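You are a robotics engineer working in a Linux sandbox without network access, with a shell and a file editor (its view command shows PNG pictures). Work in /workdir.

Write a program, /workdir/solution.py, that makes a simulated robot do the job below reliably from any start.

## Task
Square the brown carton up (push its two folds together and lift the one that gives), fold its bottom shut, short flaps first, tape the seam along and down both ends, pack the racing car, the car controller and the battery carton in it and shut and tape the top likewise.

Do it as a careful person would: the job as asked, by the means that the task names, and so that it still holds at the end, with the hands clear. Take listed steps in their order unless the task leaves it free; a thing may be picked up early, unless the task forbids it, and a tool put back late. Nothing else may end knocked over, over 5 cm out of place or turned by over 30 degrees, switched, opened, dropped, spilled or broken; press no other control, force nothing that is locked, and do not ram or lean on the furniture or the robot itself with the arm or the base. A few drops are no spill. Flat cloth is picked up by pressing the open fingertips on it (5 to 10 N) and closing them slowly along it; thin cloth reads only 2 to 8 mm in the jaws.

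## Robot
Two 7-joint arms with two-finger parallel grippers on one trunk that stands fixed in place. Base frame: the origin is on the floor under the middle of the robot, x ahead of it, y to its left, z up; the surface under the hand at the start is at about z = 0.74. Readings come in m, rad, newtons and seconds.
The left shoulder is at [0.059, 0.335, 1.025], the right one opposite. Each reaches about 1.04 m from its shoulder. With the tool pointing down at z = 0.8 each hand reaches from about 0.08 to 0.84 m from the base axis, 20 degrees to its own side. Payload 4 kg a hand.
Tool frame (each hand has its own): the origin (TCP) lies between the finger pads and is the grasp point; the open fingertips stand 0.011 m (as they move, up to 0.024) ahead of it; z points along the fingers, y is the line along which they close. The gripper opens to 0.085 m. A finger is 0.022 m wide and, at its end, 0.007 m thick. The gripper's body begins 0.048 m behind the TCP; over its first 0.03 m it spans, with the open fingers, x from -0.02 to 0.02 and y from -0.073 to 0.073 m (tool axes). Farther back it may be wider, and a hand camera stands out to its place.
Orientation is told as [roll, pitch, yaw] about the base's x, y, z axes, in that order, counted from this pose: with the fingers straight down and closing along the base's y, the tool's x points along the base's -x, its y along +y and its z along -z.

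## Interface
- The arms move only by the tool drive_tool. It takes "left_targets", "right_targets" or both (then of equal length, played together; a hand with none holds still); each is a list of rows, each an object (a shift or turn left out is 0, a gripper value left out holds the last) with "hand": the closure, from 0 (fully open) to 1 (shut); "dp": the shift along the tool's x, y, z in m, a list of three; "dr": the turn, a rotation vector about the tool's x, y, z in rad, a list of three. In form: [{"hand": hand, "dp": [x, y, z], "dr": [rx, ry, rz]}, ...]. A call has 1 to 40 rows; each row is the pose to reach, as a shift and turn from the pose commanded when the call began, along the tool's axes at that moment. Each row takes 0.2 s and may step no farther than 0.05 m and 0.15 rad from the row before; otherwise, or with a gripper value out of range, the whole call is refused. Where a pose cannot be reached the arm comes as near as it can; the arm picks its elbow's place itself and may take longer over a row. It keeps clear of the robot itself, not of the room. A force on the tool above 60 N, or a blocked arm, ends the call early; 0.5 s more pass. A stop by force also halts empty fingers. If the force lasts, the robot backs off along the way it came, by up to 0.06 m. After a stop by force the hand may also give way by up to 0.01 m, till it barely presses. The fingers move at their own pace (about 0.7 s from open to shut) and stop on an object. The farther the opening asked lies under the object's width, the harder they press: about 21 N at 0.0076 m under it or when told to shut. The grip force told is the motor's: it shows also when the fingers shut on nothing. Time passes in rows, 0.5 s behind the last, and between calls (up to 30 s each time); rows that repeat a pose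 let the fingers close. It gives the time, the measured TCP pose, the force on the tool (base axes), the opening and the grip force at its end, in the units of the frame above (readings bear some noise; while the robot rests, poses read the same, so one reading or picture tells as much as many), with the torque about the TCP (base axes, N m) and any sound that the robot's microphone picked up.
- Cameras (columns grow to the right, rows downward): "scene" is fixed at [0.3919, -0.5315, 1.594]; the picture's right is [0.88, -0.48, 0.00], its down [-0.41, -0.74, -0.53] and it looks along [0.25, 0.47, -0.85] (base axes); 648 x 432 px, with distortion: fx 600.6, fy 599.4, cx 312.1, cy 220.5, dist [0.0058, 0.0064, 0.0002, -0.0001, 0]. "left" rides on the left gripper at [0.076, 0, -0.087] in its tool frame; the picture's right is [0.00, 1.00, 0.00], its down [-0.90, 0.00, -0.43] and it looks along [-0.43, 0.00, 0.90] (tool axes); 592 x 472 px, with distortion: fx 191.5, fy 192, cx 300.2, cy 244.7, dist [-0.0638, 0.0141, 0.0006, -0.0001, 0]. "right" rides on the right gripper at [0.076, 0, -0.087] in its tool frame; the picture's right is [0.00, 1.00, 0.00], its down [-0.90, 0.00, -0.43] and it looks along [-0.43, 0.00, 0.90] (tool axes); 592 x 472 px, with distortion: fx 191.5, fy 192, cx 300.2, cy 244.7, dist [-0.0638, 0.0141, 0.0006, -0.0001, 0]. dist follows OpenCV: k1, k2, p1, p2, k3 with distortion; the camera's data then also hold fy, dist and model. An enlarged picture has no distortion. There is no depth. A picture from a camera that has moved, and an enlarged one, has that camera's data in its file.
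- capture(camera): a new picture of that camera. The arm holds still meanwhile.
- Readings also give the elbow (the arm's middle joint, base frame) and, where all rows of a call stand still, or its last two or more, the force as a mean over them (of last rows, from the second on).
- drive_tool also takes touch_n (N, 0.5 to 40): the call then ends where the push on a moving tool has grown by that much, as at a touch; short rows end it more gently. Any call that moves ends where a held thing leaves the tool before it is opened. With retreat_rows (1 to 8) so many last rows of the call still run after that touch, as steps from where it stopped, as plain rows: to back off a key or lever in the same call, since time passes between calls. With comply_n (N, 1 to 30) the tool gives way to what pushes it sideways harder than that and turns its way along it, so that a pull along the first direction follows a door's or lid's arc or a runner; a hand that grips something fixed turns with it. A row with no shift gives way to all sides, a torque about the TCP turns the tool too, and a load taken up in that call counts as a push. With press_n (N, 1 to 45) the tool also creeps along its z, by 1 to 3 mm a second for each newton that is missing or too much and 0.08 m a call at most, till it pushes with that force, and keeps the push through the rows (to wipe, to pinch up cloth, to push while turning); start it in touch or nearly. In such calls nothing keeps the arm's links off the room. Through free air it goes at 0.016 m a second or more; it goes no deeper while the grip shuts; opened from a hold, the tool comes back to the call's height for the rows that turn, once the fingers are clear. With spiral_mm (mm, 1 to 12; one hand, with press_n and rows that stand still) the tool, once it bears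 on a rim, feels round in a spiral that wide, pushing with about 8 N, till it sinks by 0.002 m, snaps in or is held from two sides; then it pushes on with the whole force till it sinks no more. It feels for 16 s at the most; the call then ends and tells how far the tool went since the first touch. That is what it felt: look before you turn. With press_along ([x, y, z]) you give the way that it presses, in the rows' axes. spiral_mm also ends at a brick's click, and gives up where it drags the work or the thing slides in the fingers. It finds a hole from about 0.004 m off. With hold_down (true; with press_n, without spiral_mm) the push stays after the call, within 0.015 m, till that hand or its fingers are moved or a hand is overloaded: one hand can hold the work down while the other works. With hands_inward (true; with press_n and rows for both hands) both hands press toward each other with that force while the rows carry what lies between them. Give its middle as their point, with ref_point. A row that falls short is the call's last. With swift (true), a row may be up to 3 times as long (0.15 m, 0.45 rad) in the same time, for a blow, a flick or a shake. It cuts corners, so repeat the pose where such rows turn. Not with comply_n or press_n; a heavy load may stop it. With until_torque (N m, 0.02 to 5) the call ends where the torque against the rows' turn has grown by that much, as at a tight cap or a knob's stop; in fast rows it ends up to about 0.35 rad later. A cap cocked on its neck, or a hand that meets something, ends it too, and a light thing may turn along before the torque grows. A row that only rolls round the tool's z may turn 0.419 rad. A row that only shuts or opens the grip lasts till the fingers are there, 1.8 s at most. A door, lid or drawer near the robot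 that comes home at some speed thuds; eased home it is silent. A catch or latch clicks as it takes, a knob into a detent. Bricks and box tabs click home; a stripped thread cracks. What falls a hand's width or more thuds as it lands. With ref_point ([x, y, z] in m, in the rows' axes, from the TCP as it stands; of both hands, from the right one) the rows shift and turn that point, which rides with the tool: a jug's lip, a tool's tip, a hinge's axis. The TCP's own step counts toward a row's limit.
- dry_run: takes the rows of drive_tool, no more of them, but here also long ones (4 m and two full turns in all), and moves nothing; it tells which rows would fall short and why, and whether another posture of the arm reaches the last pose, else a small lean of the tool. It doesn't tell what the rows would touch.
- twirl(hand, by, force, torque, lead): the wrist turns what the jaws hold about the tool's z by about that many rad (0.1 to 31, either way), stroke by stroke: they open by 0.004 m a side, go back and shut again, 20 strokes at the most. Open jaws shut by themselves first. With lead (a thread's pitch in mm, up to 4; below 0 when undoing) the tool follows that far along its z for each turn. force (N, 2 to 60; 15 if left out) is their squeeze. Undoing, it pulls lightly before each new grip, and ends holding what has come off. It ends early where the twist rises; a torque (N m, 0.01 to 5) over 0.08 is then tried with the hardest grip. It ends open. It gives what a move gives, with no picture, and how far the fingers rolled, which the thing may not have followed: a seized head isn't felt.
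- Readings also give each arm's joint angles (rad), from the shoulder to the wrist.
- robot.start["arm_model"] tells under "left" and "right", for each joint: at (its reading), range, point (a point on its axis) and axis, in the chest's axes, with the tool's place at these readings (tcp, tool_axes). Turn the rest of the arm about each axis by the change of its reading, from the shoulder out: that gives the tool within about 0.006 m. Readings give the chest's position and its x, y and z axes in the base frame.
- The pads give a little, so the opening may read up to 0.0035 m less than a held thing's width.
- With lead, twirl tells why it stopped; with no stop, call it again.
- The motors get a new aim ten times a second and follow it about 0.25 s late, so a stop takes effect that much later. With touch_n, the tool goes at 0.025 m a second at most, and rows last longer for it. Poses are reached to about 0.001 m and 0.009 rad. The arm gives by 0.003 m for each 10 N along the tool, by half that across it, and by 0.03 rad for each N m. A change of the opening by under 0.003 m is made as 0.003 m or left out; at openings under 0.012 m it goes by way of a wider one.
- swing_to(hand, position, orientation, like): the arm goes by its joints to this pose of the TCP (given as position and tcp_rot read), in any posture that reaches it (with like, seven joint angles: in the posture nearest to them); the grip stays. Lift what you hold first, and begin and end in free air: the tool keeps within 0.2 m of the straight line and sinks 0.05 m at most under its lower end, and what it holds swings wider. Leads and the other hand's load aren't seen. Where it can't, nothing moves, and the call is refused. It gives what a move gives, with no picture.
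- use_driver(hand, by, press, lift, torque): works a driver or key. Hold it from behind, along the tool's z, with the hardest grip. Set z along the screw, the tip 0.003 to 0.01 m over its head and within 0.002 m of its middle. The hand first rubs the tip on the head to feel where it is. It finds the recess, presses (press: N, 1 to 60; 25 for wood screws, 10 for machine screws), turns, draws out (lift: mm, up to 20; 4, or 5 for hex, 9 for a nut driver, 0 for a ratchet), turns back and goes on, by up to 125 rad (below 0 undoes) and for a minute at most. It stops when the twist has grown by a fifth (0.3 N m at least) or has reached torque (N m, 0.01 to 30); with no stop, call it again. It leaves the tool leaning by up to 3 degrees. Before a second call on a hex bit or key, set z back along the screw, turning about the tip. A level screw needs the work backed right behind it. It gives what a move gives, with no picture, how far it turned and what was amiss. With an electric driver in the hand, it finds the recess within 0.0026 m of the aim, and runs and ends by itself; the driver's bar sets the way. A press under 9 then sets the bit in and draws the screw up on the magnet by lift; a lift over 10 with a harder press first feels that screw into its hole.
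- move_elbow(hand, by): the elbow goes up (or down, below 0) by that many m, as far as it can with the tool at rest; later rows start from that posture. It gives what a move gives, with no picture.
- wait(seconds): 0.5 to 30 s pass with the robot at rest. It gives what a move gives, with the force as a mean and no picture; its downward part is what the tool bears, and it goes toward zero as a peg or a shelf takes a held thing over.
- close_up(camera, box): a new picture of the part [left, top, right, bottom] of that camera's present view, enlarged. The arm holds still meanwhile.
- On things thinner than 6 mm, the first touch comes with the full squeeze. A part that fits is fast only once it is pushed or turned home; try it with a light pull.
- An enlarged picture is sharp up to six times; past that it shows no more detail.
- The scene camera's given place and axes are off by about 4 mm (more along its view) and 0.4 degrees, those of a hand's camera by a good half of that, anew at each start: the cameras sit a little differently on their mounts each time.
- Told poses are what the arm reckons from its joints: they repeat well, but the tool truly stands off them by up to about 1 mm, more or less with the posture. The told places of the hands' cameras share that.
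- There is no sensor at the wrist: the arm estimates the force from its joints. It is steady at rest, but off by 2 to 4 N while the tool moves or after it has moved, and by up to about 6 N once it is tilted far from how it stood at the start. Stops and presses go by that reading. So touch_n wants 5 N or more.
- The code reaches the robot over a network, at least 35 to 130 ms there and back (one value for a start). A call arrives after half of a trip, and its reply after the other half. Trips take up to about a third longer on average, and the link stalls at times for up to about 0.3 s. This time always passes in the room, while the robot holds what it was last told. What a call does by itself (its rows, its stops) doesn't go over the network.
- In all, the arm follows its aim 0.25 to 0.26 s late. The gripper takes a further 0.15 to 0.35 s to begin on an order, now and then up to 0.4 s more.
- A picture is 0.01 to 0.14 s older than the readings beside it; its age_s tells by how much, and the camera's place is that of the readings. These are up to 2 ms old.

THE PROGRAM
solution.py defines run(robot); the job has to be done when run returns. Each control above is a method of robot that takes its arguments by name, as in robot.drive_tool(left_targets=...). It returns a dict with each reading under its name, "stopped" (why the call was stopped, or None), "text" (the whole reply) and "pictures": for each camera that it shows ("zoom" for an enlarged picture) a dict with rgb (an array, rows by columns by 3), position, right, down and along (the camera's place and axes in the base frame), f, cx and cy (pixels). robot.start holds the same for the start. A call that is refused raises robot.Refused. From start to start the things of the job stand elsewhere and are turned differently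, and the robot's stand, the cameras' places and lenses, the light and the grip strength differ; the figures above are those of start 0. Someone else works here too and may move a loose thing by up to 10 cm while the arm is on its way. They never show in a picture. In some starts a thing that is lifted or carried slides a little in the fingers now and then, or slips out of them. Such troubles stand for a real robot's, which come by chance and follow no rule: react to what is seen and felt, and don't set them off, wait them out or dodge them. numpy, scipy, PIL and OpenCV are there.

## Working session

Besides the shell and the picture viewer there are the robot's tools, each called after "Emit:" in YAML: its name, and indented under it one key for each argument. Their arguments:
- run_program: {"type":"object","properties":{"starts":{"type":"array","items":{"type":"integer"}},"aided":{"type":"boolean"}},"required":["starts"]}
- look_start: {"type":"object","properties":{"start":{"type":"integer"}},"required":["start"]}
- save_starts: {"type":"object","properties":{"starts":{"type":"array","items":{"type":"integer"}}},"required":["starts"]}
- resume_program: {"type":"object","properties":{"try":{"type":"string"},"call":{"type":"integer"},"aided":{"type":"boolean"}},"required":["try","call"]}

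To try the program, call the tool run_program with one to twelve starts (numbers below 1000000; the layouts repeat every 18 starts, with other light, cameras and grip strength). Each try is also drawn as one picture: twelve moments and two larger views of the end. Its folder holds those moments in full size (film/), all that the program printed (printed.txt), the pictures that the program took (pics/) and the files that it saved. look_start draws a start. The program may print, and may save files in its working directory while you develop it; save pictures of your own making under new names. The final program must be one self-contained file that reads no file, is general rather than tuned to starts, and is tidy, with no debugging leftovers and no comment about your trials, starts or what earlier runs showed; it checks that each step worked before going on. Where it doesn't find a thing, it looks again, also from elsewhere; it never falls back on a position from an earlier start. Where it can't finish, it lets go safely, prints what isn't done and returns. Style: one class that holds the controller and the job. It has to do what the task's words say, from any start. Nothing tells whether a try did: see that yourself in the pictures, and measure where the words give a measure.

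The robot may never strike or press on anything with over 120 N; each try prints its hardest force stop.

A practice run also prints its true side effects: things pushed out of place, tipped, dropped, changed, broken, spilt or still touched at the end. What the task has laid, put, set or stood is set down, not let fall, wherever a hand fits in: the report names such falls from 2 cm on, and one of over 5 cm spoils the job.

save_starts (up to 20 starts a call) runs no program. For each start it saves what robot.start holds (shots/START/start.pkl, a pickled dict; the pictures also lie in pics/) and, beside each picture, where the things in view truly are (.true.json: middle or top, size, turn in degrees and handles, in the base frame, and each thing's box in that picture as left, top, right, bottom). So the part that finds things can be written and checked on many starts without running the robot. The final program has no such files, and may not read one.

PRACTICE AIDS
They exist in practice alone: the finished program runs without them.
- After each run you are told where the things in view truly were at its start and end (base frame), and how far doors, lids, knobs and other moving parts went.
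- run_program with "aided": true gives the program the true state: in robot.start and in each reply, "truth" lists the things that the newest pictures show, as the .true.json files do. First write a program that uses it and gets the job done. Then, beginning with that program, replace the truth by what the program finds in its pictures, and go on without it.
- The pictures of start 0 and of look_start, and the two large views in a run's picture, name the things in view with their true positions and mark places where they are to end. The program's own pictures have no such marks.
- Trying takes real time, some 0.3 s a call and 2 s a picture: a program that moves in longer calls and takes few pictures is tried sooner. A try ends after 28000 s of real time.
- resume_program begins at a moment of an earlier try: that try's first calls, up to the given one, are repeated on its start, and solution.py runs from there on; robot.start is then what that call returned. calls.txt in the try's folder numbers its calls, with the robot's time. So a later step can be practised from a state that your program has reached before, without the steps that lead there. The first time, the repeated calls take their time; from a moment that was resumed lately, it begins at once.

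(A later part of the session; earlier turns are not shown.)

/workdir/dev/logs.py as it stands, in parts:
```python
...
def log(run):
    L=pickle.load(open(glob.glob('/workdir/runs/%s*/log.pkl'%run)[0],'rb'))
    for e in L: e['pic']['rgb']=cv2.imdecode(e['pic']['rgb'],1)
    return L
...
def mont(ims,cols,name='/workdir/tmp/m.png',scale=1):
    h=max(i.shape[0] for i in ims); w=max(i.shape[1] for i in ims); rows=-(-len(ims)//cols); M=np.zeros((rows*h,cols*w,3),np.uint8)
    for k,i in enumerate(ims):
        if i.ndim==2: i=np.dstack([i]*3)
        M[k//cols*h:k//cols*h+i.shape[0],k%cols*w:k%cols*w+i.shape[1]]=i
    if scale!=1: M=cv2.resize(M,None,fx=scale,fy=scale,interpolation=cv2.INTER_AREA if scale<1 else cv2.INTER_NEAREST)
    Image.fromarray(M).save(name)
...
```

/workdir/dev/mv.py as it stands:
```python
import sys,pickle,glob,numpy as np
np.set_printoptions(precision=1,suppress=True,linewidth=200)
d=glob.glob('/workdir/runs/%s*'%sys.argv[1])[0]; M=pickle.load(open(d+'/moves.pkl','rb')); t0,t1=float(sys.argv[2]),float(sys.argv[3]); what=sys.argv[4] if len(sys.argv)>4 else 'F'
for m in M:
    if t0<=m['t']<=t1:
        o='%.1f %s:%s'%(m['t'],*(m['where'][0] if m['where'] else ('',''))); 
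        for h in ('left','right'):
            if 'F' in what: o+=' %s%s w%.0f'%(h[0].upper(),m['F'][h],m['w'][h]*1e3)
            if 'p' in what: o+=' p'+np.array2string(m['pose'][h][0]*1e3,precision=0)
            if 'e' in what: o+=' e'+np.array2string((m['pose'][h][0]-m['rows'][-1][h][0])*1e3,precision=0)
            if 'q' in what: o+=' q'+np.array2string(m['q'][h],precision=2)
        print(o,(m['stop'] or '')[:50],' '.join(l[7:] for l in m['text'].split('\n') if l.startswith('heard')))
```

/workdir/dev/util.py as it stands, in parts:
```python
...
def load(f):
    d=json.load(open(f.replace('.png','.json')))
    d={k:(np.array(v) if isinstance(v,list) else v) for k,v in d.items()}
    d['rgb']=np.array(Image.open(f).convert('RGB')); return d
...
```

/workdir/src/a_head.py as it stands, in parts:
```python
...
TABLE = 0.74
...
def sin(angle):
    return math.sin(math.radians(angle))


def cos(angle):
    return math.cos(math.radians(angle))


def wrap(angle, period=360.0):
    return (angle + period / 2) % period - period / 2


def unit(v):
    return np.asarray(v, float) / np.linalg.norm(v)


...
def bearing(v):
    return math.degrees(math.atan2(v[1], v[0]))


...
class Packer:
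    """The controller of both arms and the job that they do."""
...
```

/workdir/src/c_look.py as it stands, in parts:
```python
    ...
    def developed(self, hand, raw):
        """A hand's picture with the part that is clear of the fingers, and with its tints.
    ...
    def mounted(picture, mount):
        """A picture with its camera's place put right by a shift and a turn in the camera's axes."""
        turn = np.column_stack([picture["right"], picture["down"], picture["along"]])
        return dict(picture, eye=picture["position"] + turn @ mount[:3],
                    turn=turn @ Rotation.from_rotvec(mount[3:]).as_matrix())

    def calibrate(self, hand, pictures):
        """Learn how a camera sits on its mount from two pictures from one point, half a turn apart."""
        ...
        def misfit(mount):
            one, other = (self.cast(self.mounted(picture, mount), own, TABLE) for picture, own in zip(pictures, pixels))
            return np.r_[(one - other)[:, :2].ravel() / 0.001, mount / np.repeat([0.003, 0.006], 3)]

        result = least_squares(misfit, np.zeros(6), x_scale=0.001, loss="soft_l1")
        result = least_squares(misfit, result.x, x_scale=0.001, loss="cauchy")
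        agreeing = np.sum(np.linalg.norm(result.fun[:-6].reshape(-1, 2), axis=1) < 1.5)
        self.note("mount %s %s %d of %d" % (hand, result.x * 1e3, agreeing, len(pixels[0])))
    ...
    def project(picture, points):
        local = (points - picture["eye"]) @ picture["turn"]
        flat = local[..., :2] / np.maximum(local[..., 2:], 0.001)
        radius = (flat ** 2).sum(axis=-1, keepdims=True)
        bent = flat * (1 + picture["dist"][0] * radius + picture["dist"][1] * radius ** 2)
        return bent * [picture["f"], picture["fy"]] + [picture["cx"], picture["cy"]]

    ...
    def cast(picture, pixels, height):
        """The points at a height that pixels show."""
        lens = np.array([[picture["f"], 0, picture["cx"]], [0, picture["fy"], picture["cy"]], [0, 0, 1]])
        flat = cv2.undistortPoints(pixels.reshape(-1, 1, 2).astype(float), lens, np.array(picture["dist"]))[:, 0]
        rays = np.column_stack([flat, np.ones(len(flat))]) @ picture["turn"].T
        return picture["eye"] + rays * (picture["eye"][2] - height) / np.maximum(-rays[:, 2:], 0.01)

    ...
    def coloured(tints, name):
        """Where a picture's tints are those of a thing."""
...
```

Emit:
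run_program:
  starts: [0,2,3,13]
  aided: true

```text
start 0: the program ran to its end; ended at 82 s after 57 calls; force stops 0; side effects: none; picture: runs/057_start0/film.png
truly, at the start (base frame, m): racing car middle [0.758, 0.018, 0.758], turned 94.0 degrees; brown carton inside top [0.597, -0.063, 0.828], turned -178.0 degrees; car controller middle [0.68, 0.145, 0.756], turned -96.0 degrees; battery carton middle [0.83, 0.157, 0.766], turned -42.0 degrees; brown carton back top flap middle [0.431, -0.205, 0.752], turned to 0.0 degrees (shut 90.0, open 0.0); brown carton back wall middle [0.428, -0.112, 0.752], turned to 178.0 degrees (shut 90.0, open 0.0); brown carton front top flap middle [0.601, -0.201, 0.742], turned to 0.0 degrees (shut 90.0, open 0.0); brown carton left top flap middle [0.636, -0.196, 0.749], turned to 0.0 degrees (shut 90.0, open 0.0); brown carton left wall middle [0.633, -0.106, 0.749], turned to 2.0 degrees (shut 90.0, open 0.0); brown carton back bottom flap middle [0.426, -0.018, 0.752], turned to 0.0 degrees (shut 90.0, open 0.0); brown carton front bottom flap middle [0.596, -0.013, 0.742], turned to 0.0 degrees (shut 90.0, open 0.0); brown carton left bottom flap middle [0.631, -0.016, 0.749], turned to 0.0 degrees (shut 90.0, open 0.0); spoiler middle [0.665, 0.305, 0.771], turned -90.0 degrees; lamp bar middle [0.62, 0.378, 0.76], turned -90.0 degrees; red tape gun middle [0.679, -0.491, 0.769], turned 10.0 degrees
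truly, at the end (base frame, m): racing car middle [0.758, 0.018, 0.758], turned 94.0 degrees; brown carton inside top [0.597, -0.063, 0.828], turned -178.0 degrees; car controller middle [0.68, 0.145, 0.756], turned -96.0 degrees; battery carton middle [0.83, 0.157, 0.766], turned -42.0 degrees; red tape gun middle [0.679, -0.491, 0.769], turned 10.0 degrees; brown carton back bottom flap middle [0.426, -0.018, 0.752], turned to 0.0 degrees (shut 90.0, open 0.0); spoiler middle [0.665, 0.305, 0.771], turned -90.0 degrees; lamp bar middle [0.62, 0.378, 0.76], turned -90.0 degrees; brown carton back top flap middle [0.431, -0.205, 0.752], turned to 0.0 degrees (shut 90.0, open 0.0); bumper middle [0.62, 0.442, 0.762], turned -90.0 degrees
truly, parts that move: brown carton back top flap turns from 90 (shut) to 0 (open) degrees: 0 at the start, 0 to 0 on the way, 0 at the end; brown carton back wall turns from 90 (shut) to 0 (open) degrees: 178 at the start, 178 to 178 on the way, 178 at the end; brown carton front top flap turns from 90 (shut) to 0 (open) degrees: 0 at the start, 0 to 0 on the way, 0 at the end; brown carton left top flap turns from 90 (shut) to 0 (open) degrees: 0 at the start, 0 to 0 on the way, 0 at the end; brown carton left wall turns from 90 (shut) to 0 (open) degrees: 2 at the start, 2 to 2 on the way, 2 at the end; brown carton back bottom flap turns from 90 (shut) to 0 (open) degrees: 0 at the start, 0 to 0 on the way, 0 at the end; brown carton front bottom flap turns from 90 (shut) to 0 (open) degrees: 0 at the start, 0 to 0 on the way, 0 at the end; brown carton left bottom flap turns from 90 (shut) to 0 (open) degrees: 0 at the start, 0 to 0 on the way, 0 at the end
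t24 Trouble: the racing car is not to be seen
t48 Trouble: the racing car is not to be seen
t72 Trouble: the racing car is not to be seen
Not done: clear the work place, square the carton up, stand it on end
t82

start 2: the program crashed; ended at 123 s after 62 calls; force stops 0; side effects: none; picture: runs/057_start2/film.png
truly, at the start (base frame, m): racing car middle [0.537, 0.05, 0.758], turned -73.0 degrees; brown carton inside top [0.585, -0.181, 0.828], turned -99.0 degrees; car controller middle [0.688, 0.058, 0.756], turned -138.0 degrees; battery carton middle [0.421, -0.045, 0.766], turned -109.0 degrees; spoiler middle [0.615, 0.205, 0.771], turned -90.0 degrees; brown carton back bottom flap middle [0.511, -0.341, 0.752], turned to 0.0 degrees (shut 90.0, open 0.0); brown carton back wall middle [0.604, -0.355, 0.752], turned to 178.0 degrees (shut 90.0, open 0.0); lamp bar middle [0.57, 0.278, 0.76], turned -90.0 degrees; red tape gun middle [0.578, -0.612, 0.769], turned 36.0 degrees; brown carton left bottom flap middle [0.546, -0.139, 0.749], turned to 0.0 degrees (shut 90.0, open 0.0); brown carton back top flap middle [0.696, -0.369, 0.752], turned to 0.0 degrees (shut 90.0, open 0.0); aerial tube middle [0.65, 0.335, 0.818], turned -90.0 degrees; bumper middle [0.57, 0.342, 0.762], turned -90.0 degrees; brown carton left wall middle [0.635, -0.153, 0.749], turned to 2.0 degrees (shut 90.0, open 0.0); truck body middle [0.743, 0.285, 0.784], turned -90.0 degrees; brown carton front bottom flap middle [0.537, -0.173, 0.742], turned to 0.0 degrees (shut 90.0, open 0.0)
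truly, at the end (base frame, m): brown carton middle [0.629, -0.187, 0.742], turned -99.0 degrees; racing car middle [0.374, 0.4, 0.758], turned -180.0 degrees; brown carton inside top [0.585, -0.181, 0.828], turned -99.0 degrees; car controller middle [0.376, 0.31, 0.756], turned -180.0 degrees; brown carton left bottom flap middle [0.546, -0.139, 0.749], turned to 0.0 degrees (shut 90.0, open 0.0); brown carton front bottom flap middle [0.537, -0.173, 0.742], turned to 0.0 degrees (shut 90.0, open 0.0); brown carton left wall middle [0.635, -0.153, 0.749], turned to 2.0 degrees (shut 90.0, open 0.0); lamp bar middle [0.57, 0.278, 0.76], turned -90.0 degrees; brown carton back bottom flap middle [0.511, -0.341, 0.752], turned to 0.0 degrees (shut 90.0, open 0.0); spoiler middle [0.615, 0.205, 0.771], turned -90.0 degrees; bumper middle [0.57, 0.342, 0.762], turned -90.0 degrees; brown carton back wall middle [0.604, -0.355, 0.752], turned to 178.0 degrees (shut 90.0, open 0.0); brown carton left top flap middle [0.724, -0.166, 0.749], turned to 0.0 degrees (shut 90.0, open 0.0); aerial tube middle [0.65, 0.335, 0.818], turned -90.0 degrees; brown carton front top flap middle [0.722, -0.201, 0.742], turned to 0.0 degrees (shut 90.0, open 0.0); bumper middle [0.57, 0.392, 0.762], turned -90.0 degrees
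truly, parts that move: brown carton back bottom flap turns from 90 (shut) to 0 (open) degrees: 0 at the start, 0 to 0 on the way, 0 at the end; brown carton back wall turns from 90 (shut) to 0 (open) degrees: 178 at the start, 178 to 178 on the way, 178 at the end; brown carton left bottom flap turns from 90 (shut) to 0 (open) degrees: 0 at the start, 0 to 0 on the way, 0 at the end; brown carton back top flap turns from 90 (shut) to 0 (open) degrees: 0 at the start, 0 to 0 on the way, 0 at the end; brown carton left wall turns from 90 (shut) to 0 (open) degrees: 2 at the start, 2 to 2 on the way, 2 at the end; brown carton front bottom flap turns from 90 (shut) to 0 (open) degrees: 0 at the start, 0 to 0 on the way, 0 at the end; brown carton front top flap turns from 90 (shut) to 0 (open) degrees: 0 at the start, 0 to 0 on the way, 0 at the end; brown carton left top flap turns from 90 (shut) to 0 (open) degrees: 0 at the start, 0 to 0 on the way, 0 at the end
Traceback (most recent call last):
  File "solution.py", line 1360, in run
    s.do_job(); print('t%.0f'%s.state['t'])
    ~~~~~~~~^^
  File "solution.py", line 1289, in do_job
    while steps and self.attempt(*steps[0][1:]):
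                    ~~~~~~~~~~~~^^^^^^^^^^^^^^^
  File "solution.py", line 1353, in attempt
    return Packer.attempt(s,wrapped,hands,s.tries)
           ~~~~~~~~~~~~~~^^^^^^^^^^^^^^^^^^^^^^^^^
  File "solution.py", line 1267, in attempt
    step()
    ~~~~^^
  File "solution.py", line 1350, in wrapped
    try: step()
         ~~~~^^
  File "solution.py", line 1180, in open_carton
    self.find_carton("lying")
    ~~~~~~~~~~~~~~~~^^^^^^^^^
  File "solution.py", line 712, in find_carton
    place = self.look_for_carton(shape, self.places["carton"], **options)
                                        ~~~~~~~~~~~^^^^^^^^^^
KeyError: 'carton'

start 3: the program crashed; ended at 161 s after 87 calls; force stops 0; side effects: none; picture: runs/057_start3/film.png
truly, at the start (base frame, m): brown carton middle [0.578, -0.166, 0.742], turned -74.0 degrees; racing car middle [0.471, 0.037, 0.758], turned 15.0 degrees; brown carton inside top [0.535, -0.178, 0.828], turned -74.0 degrees; car controller middle [0.657, 0.078, 0.756], turned 9.0 degrees; battery carton middle [0.759, 0.078, 0.766], turned -78.0 degrees; spoiler middle [0.615, 0.205, 0.771], turned -90.0 degrees; brown carton left bottom flap middle [0.482, -0.157, 0.749], turned to 0.0 degrees (shut 90.0, open 0.0); brown carton front bottom flap middle [0.488, -0.191, 0.742], turned to 0.0 degrees (shut 90.0, open 0.0); lamp bar middle [0.57, 0.278, 0.76], turned -90.0 degrees; brown carton left wall middle [0.569, -0.132, 0.749], turned to 2.0 degrees (shut 90.0, open 0.0); brown carton back bottom flap middle [0.535, -0.355, 0.752], turned to 0.0 degrees (shut 90.0, open 0.0); bumper middle [0.57, 0.342, 0.762], turned -90.0 degrees; aerial tube middle [0.65, 0.335, 0.818], turned -90.0 degrees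; brown carton right bottom flap middle [0.548, -0.388, 0.745], turned to -0.0 degrees (shut 90.0, open 0.0); brown carton back wall middle [0.625, -0.329, 0.752], turned to 178.0 degrees (shut 90.0, open 0.0); bumper middle [0.57, 0.392, 0.762], turned -90.0 degrees
truly, at the end (base frame, m): racing car middle [0.378, 0.491, 0.758], turned 0.0 degrees; brown carton inside top [0.535, -0.178, 0.828], turned -74.0 degrees; car controller middle [0.374, 0.402, 0.756], turned 180.0 degrees; battery carton middle [0.375, 0.312, 0.766], turned 180.0 degrees; brown carton left bottom flap middle [0.482, -0.157, 0.749], turned to 0.0 degrees (shut 90.0, open 0.0); brown carton left wall middle [0.569, -0.132, 0.749], turned to 2.0 degrees (shut 90.0, open 0.0); brown carton front bottom flap middle [0.488, -0.191, 0.742], turned to 0.0 degrees (shut 90.0, open 0.0); brown carton left top flap middle [0.655, -0.107, 0.749], turned to 0.0 degrees (shut 90.0, open 0.0); lamp bar middle [0.57, 0.278, 0.76], turned -90.0 degrees; brown carton front top flap middle [0.669, -0.14, 0.742], turned to 0.0 degrees (shut 90.0, open 0.0); spoiler middle [0.615, 0.205, 0.771], turned -90.0 degrees; brown carton back bottom flap middle [0.535, -0.355, 0.752], turned to 0.0 degrees (shut 90.0, open 0.0); bumper middle [0.57, 0.342, 0.762], turned -90.0 degrees; brown carton back wall middle [0.625, -0.329, 0.752], turned to 178.0 degrees (shut 90.0, open 0.0); aerial tube middle [0.65, 0.335, 0.818], turned -90.0 degrees; bumper middle [0.57, 0.392, 0.762], turned -90.0 degrees
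truly, parts that move: brown carton left bottom flap turns from 90 (shut) to 0 (open) degrees: 0 at the start, 0 to 0 on the way, 0 at the end; brown carton front bottom flap turns from 90 (shut) to 0 (open) degrees: 0 at the start, 0 to 0 on the way, 0 at the end; brown carton left wall turns from 90 (shut) to 0 (open) degrees: 2 at the start, 2 to 2 on the way, 2 at the end; brown carton back bottom flap turns from 90 (shut) to 0 (open) degrees: 0 at the start, 0 to 0 on the way, 0 at the end; brown carton right bottom flap turns from 90 (shut) to 0 (open) degrees: -0 at the start, -0 to -0 on the way, -0 at the end; brown carton back wall turns from 90 (shut) to 0 (open) degrees: 178 at the start, 178 to 178 on the way, 178 at the end; brown carton right wall turns from 90 (shut) to 0 (open) degrees: 2 at the start, 2 to 2 on the way, 2 at the end; brown carton back top flap turns from 90 (shut) to 0 (open) degrees: 0 at the start, 0 to 0 on the way, 0 at the end
t21 Trouble: the fingers have not closed on the racing car
t63 Trouble: a move ended early: the car controller slipped out of the fingers
Traceback (most recent call last):
  File "solution.py", line 1360, in run
    s.do_job(); print('t%.0f'%s.state['t'])
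    ~~~~~~~~^^
  File "solution.py", line 1289, in do_job
    while steps and self.attempt(*steps[0][1:]):
                    ~~~~~~~~~~~~^^^^^^^^^^^^^^^
  File "solution.py", line 1353, in attempt
    return Packer.attempt(s,wrapped,hands,s.tries)
           ~~~~~~~~~~~~~~^^^^^^^^^^^^^^^^^^^^^^^^^
  File "solution.py", line 1267, in attempt
    step()
    ~~~~^^
  File "solution.py", line 1350, in wrapped
    try: step()
         ~~~~^^
  File "solution.py", line 1180, in open_carton
    self.find_carton("lying")
    ~~~~~~~~~~~~~~~~^^^^^^^^^
  File "solution.py", line 712, in find_carton
    place = self.look_for_carton(shape, self.places["carton"], **options)
                                        ~~~~~~~~~~~^^^^^^^^^^
KeyError: 'carton'

start 13: the program ran to its end; ended at 212 s after 100 calls; force stops 0; side effects: none; picture: runs/057_start13/film.png
truly, at the start (base frame, m): brown carton middle [0.652, -0.14, 0.742], turned -82.0 degrees; racing car middle [0.596, 0.073, 0.758], turned 126.0 degrees; brown carton inside top [0.608, -0.146, 0.828], turned -82.0 degrees; car controller middle [0.718, 0.102, 0.756], turned 115.0 degrees; battery carton middle [0.861, 0.111, 0.766], turned 143.0 degrees; brown carton back bottom flap middle [0.584, -0.321, 0.752], turned to 0.0 degrees (shut 90.0, open 0.0); brown carton front bottom flap middle [0.559, -0.153, 0.742], turned to 0.0 degrees (shut 90.0, open 0.0); brown carton left bottom flap middle [0.558, -0.118, 0.749], turned to 0.0 degrees (shut 90.0, open 0.0); brown carton right bottom flap middle [0.593, -0.356, 0.745], turned to -0.0 degrees (shut 90.0, open 0.0); brown carton back wall middle [0.677, -0.308, 0.752], turned to 178.0 degrees (shut 90.0, open 0.0); brown carton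 left wall middle [0.647, -0.105, 0.749], turned to 2.0 degrees (shut 90.0, open 0.0); brown carton right wall middle [0.682, -0.343, 0.745], turned to 2.0 degrees (shut 90.0, open 0.0); spoiler middle [0.665, 0.255, 0.771], turned -90.0 degrees; lamp bar middle [0.62, 0.328, 0.76], turned -90.0 degrees; brown carton back top flap middle [0.77, -0.294, 0.752], turned to 0.0 degrees (shut 90.0, open 0.0); brown carton left top flap middle [0.736, -0.092, 0.749], turned to 0.0 degrees (shut 90.0, open 0.0)
truly, at the end (base frame, m): brown carton middle [0.416, -0.141, 0.876], turned -90.0 degrees; racing car middle [0.379, 0.489, 0.758], turned 0.0 degrees; car controller middle [0.378, 0.399, 0.756], turned 0.0 degrees; battery carton middle [0.377, 0.31, 0.766], turned 0.0 degrees; brown carton right bottom flap middle [0.504, -0.261, 0.966], turned to 0.0 degrees (shut 90.0, open 0.0); brown carton left bottom flap middle [0.503, -0.018, 0.966], turned to 0.0 degrees (shut 90.0, open 0.0); brown carton right wall middle [0.504, -0.261, 0.876], turned to 90.7 degrees (shut 90.0, open 0.0); brown carton left wall middle [0.503, -0.018, 0.876], turned to 90.7 degrees (shut 90.0, open 0.0); red tape gun middle [0.591, -0.563, 0.769], turned 28.0 degrees; brown carton front bottom flap middle [0.417, -0.141, 0.97], turned to 0.1 degrees (shut 90.0, open 0.0); brown carton right top flap middle [0.504, -0.261, 0.787], turned to -0.0 degrees (shut 90.0, open 0.0); brown carton back bottom flap middle [0.59, -0.138, 0.97], turned to 0.0 degrees (shut 90.0, open 0.0); brown carton left top flap middle [0.503, -0.018, 0.787], turned to 0.0 degrees (shut 90.0, open 0.0); brown carton back wall middle [0.59, -0.138, 0.876], turned to 89.3 degrees (shut 90.0, open 0.0); bumper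 middle [0.62, 0.442, 0.762], turned -90.0 degrees
truly, parts that move: brown carton back bottom flap turns from 90 (shut) to 0 (open) degrees: 0 at the start, 0 to 0 on the way, 0 at the end; brown carton front bottom flap turns from 90 (shut) to 0 (open) degrees: 0 at the start, 0 to 0.1 on the way, 0.1 at the end; brown carton left bottom flap turns from 90 (shut) to 0 (open) degrees: 0 at the start, 0 to 0 on the way, 0 at the end; brown carton right bottom flap turns from 90 (shut) to 0 (open) degrees: -0 at the start, -0 to -0 on the way, 0 at the end; brown carton back wall turns from 90 (shut) to 0 (open) degrees: 178 at the start, 46.1 to 178 on the way, 89.3 at the end; brown carton left wall turns from 90 (shut) to 0 (open) degrees: 2 at the start, 2 to 133.9 on the way, 90.7 at the end; brown carton right wall turns from 90 (shut) to 0 (open) degrees: 2 at the start, 2 to 133.9 on the way, 90.7 at the end; brown carton back top flap turns from 90 (shut) to 0 (open) degrees: 0 at the start, -0.8 to 0.1 on the way, -0.8 at the end
The carton is packed and taped.
t212
```

```bash
cd /workdir; for s in 0 2 3 13; do echo == $s; cut -c1-150 runs/057_start$s/dev.txt | grep -v "^t[0-9]* *\(took\|set\|hover \[\)" | head -42; done
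```

```text
== 0
t0 STEP clear_goods
t8    mount left [   0.5 -176.3  371.5   -0.     0.     0. ] 200 of 200 L [0.6 1.4 0.5] R [ 3.7 -0.6  2.1] w 0.0 0.0 
t8    mount right [  -0.  -175.4  367.6    0.1   -0.8   -0.3] 200 of 200 L [0.6 1.4 0.5] R [ 3.7 -0.6  2.1] w 0.0 0.0 
t8 see #3 racing car None err None mis 1000.0 
t8 see #3 racing car None err None mis 5.3 
t8 see #3 car controller 0.684 0.145 84 err [ 3.6 -0.2  0.1] mis 1.7 
t8 see #3 battery carton None err None mis 10.2 
t8 see #3 battery carton None err None mis 6.5 
t8 see #3 gun 0.680 -0.492 10 err [ 1.3 -0.5 -0.3] mis 2.6
t9 see #4 racing car None err None mis 1000.0 
t11 see #5 racing car None err None mis 1000.0 
t14 see #6 racing car None err None mis 1000.0 
t17 see #7 racing car None err None mis 1000.0 
t20 see #8 racing car None err None mis 1000.0 
t24 see #9 racing car None err None mis 1000.0 
t24 TROUBLE the racing car is not to be seen [('clear_goods', 1171)]
t30 STEP clear_goods
t31 see #11 racing car None err None mis 1000.0 
t33 see #12 racing car None err None mis 1000.0 
t36 see #13 racing car None err None mis 1000.0 
t40 see #14 racing car None err None mis 1000.0 
t44 see #15 racing car None err None mis 1000.0 
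t48 see #16 racing car None err None mis 1000.0 
t48 TROUBLE the racing car is not to be seen [('clear_goods', 1171)]
t54 STEP clear_goods
t56 see #18 racing car None err None mis 1000.0 
t58 see #19 racing car None err None mis 1000.0 
t61 see #20 racing car None err None mis 1000.0 
t64 see #21 racing car None err None mis 1000.0 
t68 see #22 racing car None err None mis 1000.0 
t72 see #23 racing car None err None mis 1000.0 
t72 TROUBLE the racing car is not to be seen [('clear_goods', 1171)]
== 2
t0 STEP clear_goods
t8    mount left [ 1.9  1.6  2.  -4.  -1.  -0.6] 97 of 106 L [ 0.1 -2.2  0.9] R [ 0.4 -1.   0.4] w 0.0 0.0 
t8    mount right [  -0.3 -176.2  369.8    0.    -0.    -0. ] 96 of 96 L [ 0.1 -2.2  0.9] R [ 0.4 -1.   0.4] w 0.0 0.0 
t8 see #3 racing car 0.542 0.053 107 err [ 4.7  3.3 -0.1] mis 1.6 
t8 see #3 car controller 0.695 0.057 42 err [ 7.3 -1.  -0. ] mis 1.9 (0.104, 0.032, 0.038)
t8 see #3 battery carton 0.422 -0.045 70 err [ 1.3  0.4 -1.4] mis 1.3 
t8 see #3 gun None err None mis 3.2
t8 see #3 gun None err None mis 3.6
t10 see #4 battery carton None err None mis 4.8 
t12 see #5 battery carton None err None mis 8.6 
t14 see #6 battery carton 0.422 -0.044 251 err [ 0.5  1.2 -0.1] mis 1.4 
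t15 see #7 battery carton None err None mis 4.5 
t20 hover #8 battery carton True err [ 0.5  1.2 -0.1]
t44 see #9 racing car 0.538 0.051 107 err [ 1.1  1.4 -0.2] mis 1.7 
t49 hover #10 racing car True err [ 1.1  1.4 -0.2]
t64   STOP [('set_down', 1106)] stopped in row 6 (left hand): the force on the tool changed by as much as was asked; the commanded pose now lies on th
t69 see #11 car controller 0.689 0.057 42 err [ 1.  -0.8 -0.3] mis 1.0 
t75 hover #12 car controller True err [ 1.  -0.8 -0.3]
t89   STOP [('set_down', 1106)] stopped in row 6 (left hand): the force on the tool changed by as much as was asked; the commanded pose now lies on th
t97 STEP open_carton
t101 see #13 flat 0.827 -0.240 -45 False err [ 210.3   31.3 -126.4] sc 0.60  0.0 [0.07000000029802322, 0.0] 
t105 see #14 flat 0.827 0.057 -135 False err [210.3 328.3 143.6] sc 0.60  0.0 [0.0, 0.0] 
t110 see #15 flat 1.124 0.057 135 False err ? sc 0.60  0.0 [0.0, 0.0] 
t116 see #16 flat 0.827 -0.240 135 False err [210.3  31.3  53.6] sc 0.60  0.0 [0.05000000074505806, 0.07999999821186066] 
t123 see #17 flat 0.827 -0.240 135 False err [210.3  31.3  53.6] sc 0.60  0.0 [0.0, 0.0] 
== 3
t0 STEP clear_goods
t8    mount left [2.3 0.6 1.3 3.4 0.2 0.3] 88 of 93 L [ 1.1 -0.6 -1.9] R [ 0.9  0.9 -0.2] w 0.0 0.0 
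t8    mount right [  -0.2 -176.3  369.    -0.     0.     0. ] 84 of 84 L [ 1.1 -0.6 -1.9] R [ 0.9  0.9 -0.2] w 0.0 0.0 
t8 see #3 racing car 0.468 0.037 15 err [-3.  -0.1  0.1] mis 1.6 
t8 see #3 car controller 0.659 0.079 9 err [2.2 0.7 0.5] mis 0.8 
t8 see #3 battery carton None err None mis 6.9 
t8 see #3 battery carton None err None mis 6.0 
t8 see #3 gun None err None mis 4.7
t8 see #3 gun None err None mis 3.6
t9 see #4 battery carton None err None mis 8.7 
t11 see #5 battery carton 0.761 0.077 103 err [ 1.5 -1.1  0.5] mis 1.6 
t14 see #6 racing car 0.467 0.034 15 err [-4.1 -2.6 -0.4] mis 1.6 
t16 hover #7 racing car True err [-4.1 -2.6 -0.4]
t21 TROUBLE the fingers have not closed on the racing car [('clear_goods', 1173), ('park', 1126)]
t29 STEP clear_goods
t31 see #9 racing car 0.412 0.118 11 err [-3.7  0.8 -0. ] mis 2.1 
t33 see #10 racing car 0.412 0.117 11 err [-4.  -0.  -0.1] mis 1.5 
t36 hover #11 racing car True err [-4.  -0.  -0.1]
t54 see #12 car controller 0.657 0.076 9 err [-0.  -1.6  0.1] mis 0.9 
t57 hover #13 car controller True err [-0.  -1.6  0.1]
t63   STOP [('park', 1132)] stopped in row 4 (left hand): the held thing 
t63 TROUBLE a move ended early: the car controller slipped out of the fingers [('clear_goods', 1173), ('park', 1132), ('lift', 317)]
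t68   STOP [('let_go', 1260)] left hand out of reach, approached as far as the arm can: row 6 (row 6: joint 4, 6 at its end (1 is at the shoulder); sh
t71 STEP clear_goods
t74 see #15 car controller 0.658 0.070 177 err [ 0.6 -2.1 -0.2] mis 1.0 
t82 hover #16 car controller True err [ 0.6 -2.1 -0.2]
t105 see #17 battery carton 0.759 0.077 102 err [-0.3 -0.7  0. ] mis 1.4 
t112 hover #18 battery carton True err [-0.3 -0.7  0. ]
t136 STEP open_carton
t140 see #19 flat 0.827 -0.240 -45 False err [ 224.5    7.7 -150.7] sc 0.60  0.0 [0.07999999821186066, 0.0] 
t144 see #20 flat 0.827 0.057 -135 False err [224.5 304.6 119.3] sc 0.60  0.0 [0.0, 0.0] 
t148 see #21 flat 1.067 0.232 -9 False err ? sc 0.61  0.0 [0.019999999552965164, 0.0] 
t154 see #22 flat 0.827 -0.240 135 False err [224.5   7.7  29.3] sc 0.60  0.0 [0.019999999552965164, 0.09000000357627869] 
t160 see #23 flat 0.827 -0.240 135 False err [224.5   7.7  29.3] sc 0.60  0.0 [0.0, 0.0] 
== 13
t0 STEP clear_goods
t8    mount left [2.  0.1 0.6 0.3 3.7 1.3] 73 of 80 L [ 2.3 -1.5 -0.1] R [-0.5 -1.7 -0.4] w 0.0 0.0 
t8    mount right [-0.   1.7  2.5 -4.5 -1.  -0.4] 69 of 81 L [ 2.3 -1.5 -0.1] R [-0.5 -1.7 -0.4] w 0.0 0.0 
t8 see #3 racing car 0.598 0.075 126 err [1.7 1.8 0. ] mis 1.9 
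t8 see #3 car controller 0.718 0.105 114 err [ 0.3  3.4 -1.4] mis 2.9 (0.104, 0.032, 0.038)
t8 see #3 battery carton None err None mis 10.7 
t8 see #3 battery carton None err None mis 1000.0 
t8 see #3 gun None err None mis 3.2
t8 see #3 gun 0.593 -0.564 27 err [ 2.4 -1.2 -0.7] mis 3.0
t9 see #4 battery carton None err None mis 10.6 
t11 see #5 battery carton 0.863 0.111 142 err [ 1.8 -0.3 -1.2] mis 1.7 
t12 see #6 battery carton 0.863 0.111 143 err [2.3 0.4 0.2] mis 0.9 
t14 see #7 racing car 0.598 0.071 126 err [ 2.  -2.5  0. ] mis 1.6 
t20 hover #8 racing car True err [ 2.  -2.5  0. ]
t41 see #9 car controller 0.718 0.101 115 err [ 0.5 -1.4  0.4] mis 0.6 
t46 hover #10 car controller True err [ 0.5 -1.4  0.4]
t61   STOP [('set_down', 1106)] stopped in row 6 (left hand): the force on the tool changed by as much as was asked; the commanded pose now lies on th
t67 see #11 battery carton 0.864 0.111 143 err [ 2.8 -0.1 -0.2] mis 0.9 
t72 hover #12 battery carton False err [ 40.8 -18.1  -0.2]
t76 see #13 battery carton 0.811 0.136 143 err [ 2.2 -0.2  0. ] mis 1.6 
t80 hover #14 battery carton True err [ 2.2 -0.2  0. ]
t103 STEP open_carton
t107 see #15 flat 0.662 -0.228 98 True err [-1.2 -4.2 -0.6] sc 1.11 [ 5.  6. 12. 12.] -1.8 [0.019999999552965164, 0.3799999952316284] 
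t112 see #16 flat 0.663 -0.227 98 True err [-0.2 -3.3 -1. ] sc 1.25 [ 5. 12. 12. 12.] -1.8 [0.009999999776482582, 0.4000000059604645] 
t130 see #17 flat 0.475 -0.193 91 True err [-0.8  5.  -0. ] sc 1.12 [ 6.  7. 12. 12.] 1.0 [0.05000000074505806, 0.6000000238418579] 
t139    squeeze L [-3.6 37.7 12. ] R [  1.3 -39.4   0.5] w 61.5 85.6 
t142   STOP [('square_up', 818)] stopped in row 12 (left hand): the held thing
t172 see #18 lying 0.475 -0.106 91 True err [-0.4 -0.9  0.1] sc 1.47 [ 9. 11. 12. 12.] 0.4 wall 90 z 0.828 
t172 STEP stand_carton
t173 see #19 lying 0.475 -0.106 91 True err [-0.9 -0.9  0.3] sc 1.47 [ 9. 10. 12. 12.] 0.4 wall 90 z 0.828 
t188    squeeze L [ 0.4 20.6  0. ] R [  0.6 -18.8   0.8] w 62.3 62.1 
t197   STOP [('stand_up', 848)] stopped in row 5 (left hand): the held thing 
t204 see #20 standing 0.504 -0.141 91 True err [ 0.7 -1.7  0.5] sc 1.46 [12. 12. 12. 12.] -0.6 wall 91 z 0.876 
```

```bash
cd /workdir && python3 - <<'EOF'
def sub(f,a,b):
    t=open('src/'+f).read(); assert t.count(a)>=1,(f,a); open('src/'+f,'w').write(t.replace(a,b,1))
sub('c_look.py','''            one, other = (self.cast(self.mounted(picture, mount), own, TABLE) for picture, own in zip(pictures, pixels))
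            return np.r_[(one - other)[:, :2].ravel() / 0.001, mount / np.repeat([0.003, 0.006], 3)]

        result = least_squares(misfit, np.zeros(6), x_scale=0.001, loss="soft_l1")
        result = least_squares(misfit, result.x, x_scale=0.001, loss="cauchy")
''','''            one, other = (self.mounted(picture, mount) for picture in pictures)
            offsets = self.project(other, self.cast(one, pixels[0], TABLE)) - pixels[1]
            return np.r_[2 * offsets.ravel(), mount / usual]

        usual = np.repeat([0.0025, 0.005], 3)
        result = least_squares(misfit, np.zeros(6), x_scale=usual, loss="soft_l1", bounds=(-4 * usual, 4 * usual))
        result = least_squares(misfit, result.x, x_scale=usual, loss="cauchy", bounds=(-4 * usual, 4 * usual))
''')
EOF
cat > dev/per.py <<'EOF'
import sys,glob,time; sys.path.insert(0,'/workdir/dev')
from logs import *
exec(''.join(open(f).read() for f in sorted(glob.glob('/workdir/src/[a-g]_*.py'))))
np.set_printoptions(precision=1,suppress=True,linewidth=170)
class P(Packer):
    def __init__(s,L=None,quiet=True):
        class R: start=pickle.load(open('/workdir/shots/0/start.pkl','rb'))
        Packer.__init__(s,R); s.w=0; s.notes=[]
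        if L is not None and 'mount' in L[0]:
            for h,idx in (('left',(0,2)),('right',(1,3))): s.calibrate(h,[s.dev(L[i]) for i in idx])
    def note(s,t): s.notes.append(t)
    def opening(s,h): return s.w
    def pose(s,h): return s.e['pose'][h] if hasattr(s,'e') else Packer.pose(s,h)
    def dev(s,e): s.e=e; s.w=e['w'][e['cam']]; return s.developed(e['cam'],e['pic'])
def true_carton(T,shape):
    t=T.get('brown carton back wall'); A=np.array
    if t is None: return None
    if shape=='flat':
        ax=t['axis']; d=unit([ax[1],-ax[0],0]); c=A(t['pivot'])+0.205*d; return (c[0],c[1],bearing(d))
    a=unit(t['axis']); P=A(t['pivot']); v=A(t['centre'])-P
    d=Rotation.from_rotvec(a*0.00175/0.12).as_matrix()@unit(v-a*(v@a)); th=180-t['now']
    u=-cos(th)*d+sin(th)*np.cross(d,a); C=P+0.12*d-0.085*u
    return (C[0],C[1],bearing(d))
def err(p,t,per=180): return 'None' if p is None else '?' if t is None else str(np.array([(p[0]-t[0])*1e3,(p[1]-t[1])*1e3,wrap(p[2]-t[2],per)]))
def txy(t): return t and (*t['centre'][:2],t['yaw'])
def crop(s,pic,P3,r=45,k=3,mask=None):
    u,v=np.clip(s.project(pic,np.array(P3)),[r,r],[592-r,472-r]).astype(int); im=pic['rgb'][v-r:v+r,u-r:u+r]
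    im=cv2.resize(im,None,fx=k,fy=k,interpolation=cv2.INTER_CUBIC)
    if mask is not None:
        m=cv2.resize(mask[v-r:v+r,u-r:u+r].astype(np.uint8),None,fx=k,fy=k,interpolation=cv2.INTER_NEAREST)
        cv2.drawContours(im,cv2.findContours(m,cv2.RETR_LIST,cv2.CHAIN_APPROX_NONE)[0],-1,(0,255,0),1)
    return im
EOF
cat > tmp/t4.py <<'EOF'
import sys; sys.path.insert(0,'/workdir/dev')
from per import *
ims=[]
for st in (0,2,3,13):
    L=log('057_start%d'%st); s=P(L); print(st,s.notes,s.table_tints); A={}
    for e in L[:6][::-1]: A.update(e['truth'])
    row=[]
    for i,n in ((0,'racing car'),(2,'racing car'),(0,'battery carton'),(2,'battery carton'),(4,'battery carton'),(1,'red tape gun')):
        pic=s.dev(L[i]); t=A.get(n) or dict(centre=(0.758,0.018,0.758)); row.append(crop(s,pic,t['centre'],*((66,2) if 'gun' in n else (33,4)),mask=s.coloured(pic['tints'],n)&pic['clear']))
    ims+=row
mont(ims,6)
EOF
python3 tmp/t4.py; python3 dev/mv.py 057_start3 57 72 pq
```

```text
0 ['mount left [-0.7  1.3  0.5 -0.4  3.6  1.2] 115 of 200', 'mount right [ 0.8 -1.5 -0.3  2.7 -0.5 -0.2] 106 of 200'] {'left': array([0.2, 0.4, 4.5], dtype=float32), 'right': array([0.2, 0.4, 4.8], dtype=float32)}
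2 ['mount left [ 1.9  2.8  0.7 -2.4 -1.  -0.5] 92 of 106', 'mount right [1.6 1.8 0.6 0.2 2.3 0.9] 86 of 96'] {'left': array([0.1, 0.4, 4.7], dtype=float32), 'right': array([0.2, 0.4, 4.9], dtype=float32)}
3 ['mount left [2.  1.9 0.6 5.7 0.9 0.4] 85 of 93', 'mount right [ 1.7  2.5  0.7  8.  -4.1 -1.2] 69 of 84'] {'left': array([0.1, 0.4, 4.8], dtype=float32), 'right': array([0.1, 0.4, 4.7], dtype=float32)}
13 ['mount left [1.9 0.6 0.3 1.6 4.  1.2] 72 of 80', 'mount right [-0.3  3.   0.6 -3.3 -0.6 -0.3] 65 of 81'] {'left': array([0.2, 0.4, 4.8], dtype=float32), 'right': array([0.1, 0.4, 4.7], dtype=float32)}
57.0 take:741 p[657.  77. 834.] q[ 0.32  1.01 -0.22  0.92  0.2   1.23 -0.66] p[ 460. -480. 1080.] q[-0.53  0.29 -0.23  1.41  0.06  1.45  0.3 ]  
60.2 take:749 p[656.  76. 768.] q[ 0.31  1.09 -0.23  0.97  0.23  1.1  -0.68] p[ 460. -480. 1080.] q[-0.53  0.29 -0.23  1.41  0.06  1.45  0.3 ]  
62.0 take:750 p[657.  76. 769.] q[ 0.31  1.09 -0.23  0.97  0.23  1.1  -0.68] p[ 460. -480. 1080.] q[-0.53  0.29 -0.23  1.41  0.06  1.45  0.3 ]  
63.4 park:1132 p[657.  77. 837.] q[ 0.31  1.01 -0.24  0.92  0.21  1.23 -0.67] p[ 460. -480. 1080.] q[-0.53  0.29 -0.23  1.41  0.06  1.45  0.3 ] stopped in row 4 (left hand): the held thing left  
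64.8 let_go:1258 p[657.  77. 837.] q[ 0.31  1.01 -0.24  0.92  0.21  1.23 -0.67] p[ 460. -480. 1080.] q[-0.53  0.29 -0.23  1.41  0.06  1.45  0.3 ]  
66.2 let_go:1259 p[657.  77. 867.] q[ 0.31  0.98 -0.24  0.88  0.2   1.3  -0.66] p[ 460. -480. 1111.] q[-0.52  0.28 -0.23  1.33  0.06  1.54  0.3 ]  
68.1 let_go:1260 p[ 656.   76. 1063.] q[ 0.39  1.06 -0.19  0.06  0.19  2.03 -0.56] p[ 460. -480. 1110.] q[-0.52  0.28 -0.23  1.33  0.06  1.54  0.3 ] left hand out of reach, approached as far as the a 
71.0 let_go:1261 p[ 400.  221. 1080.] q[-0.06  0.13 -0.41  1.62  0.05  1.4   0.16] p[ 460. -480. 1080.] q[-0.52  0.29 -0.22  1.41  0.06  1.45  0.3 ]  
```

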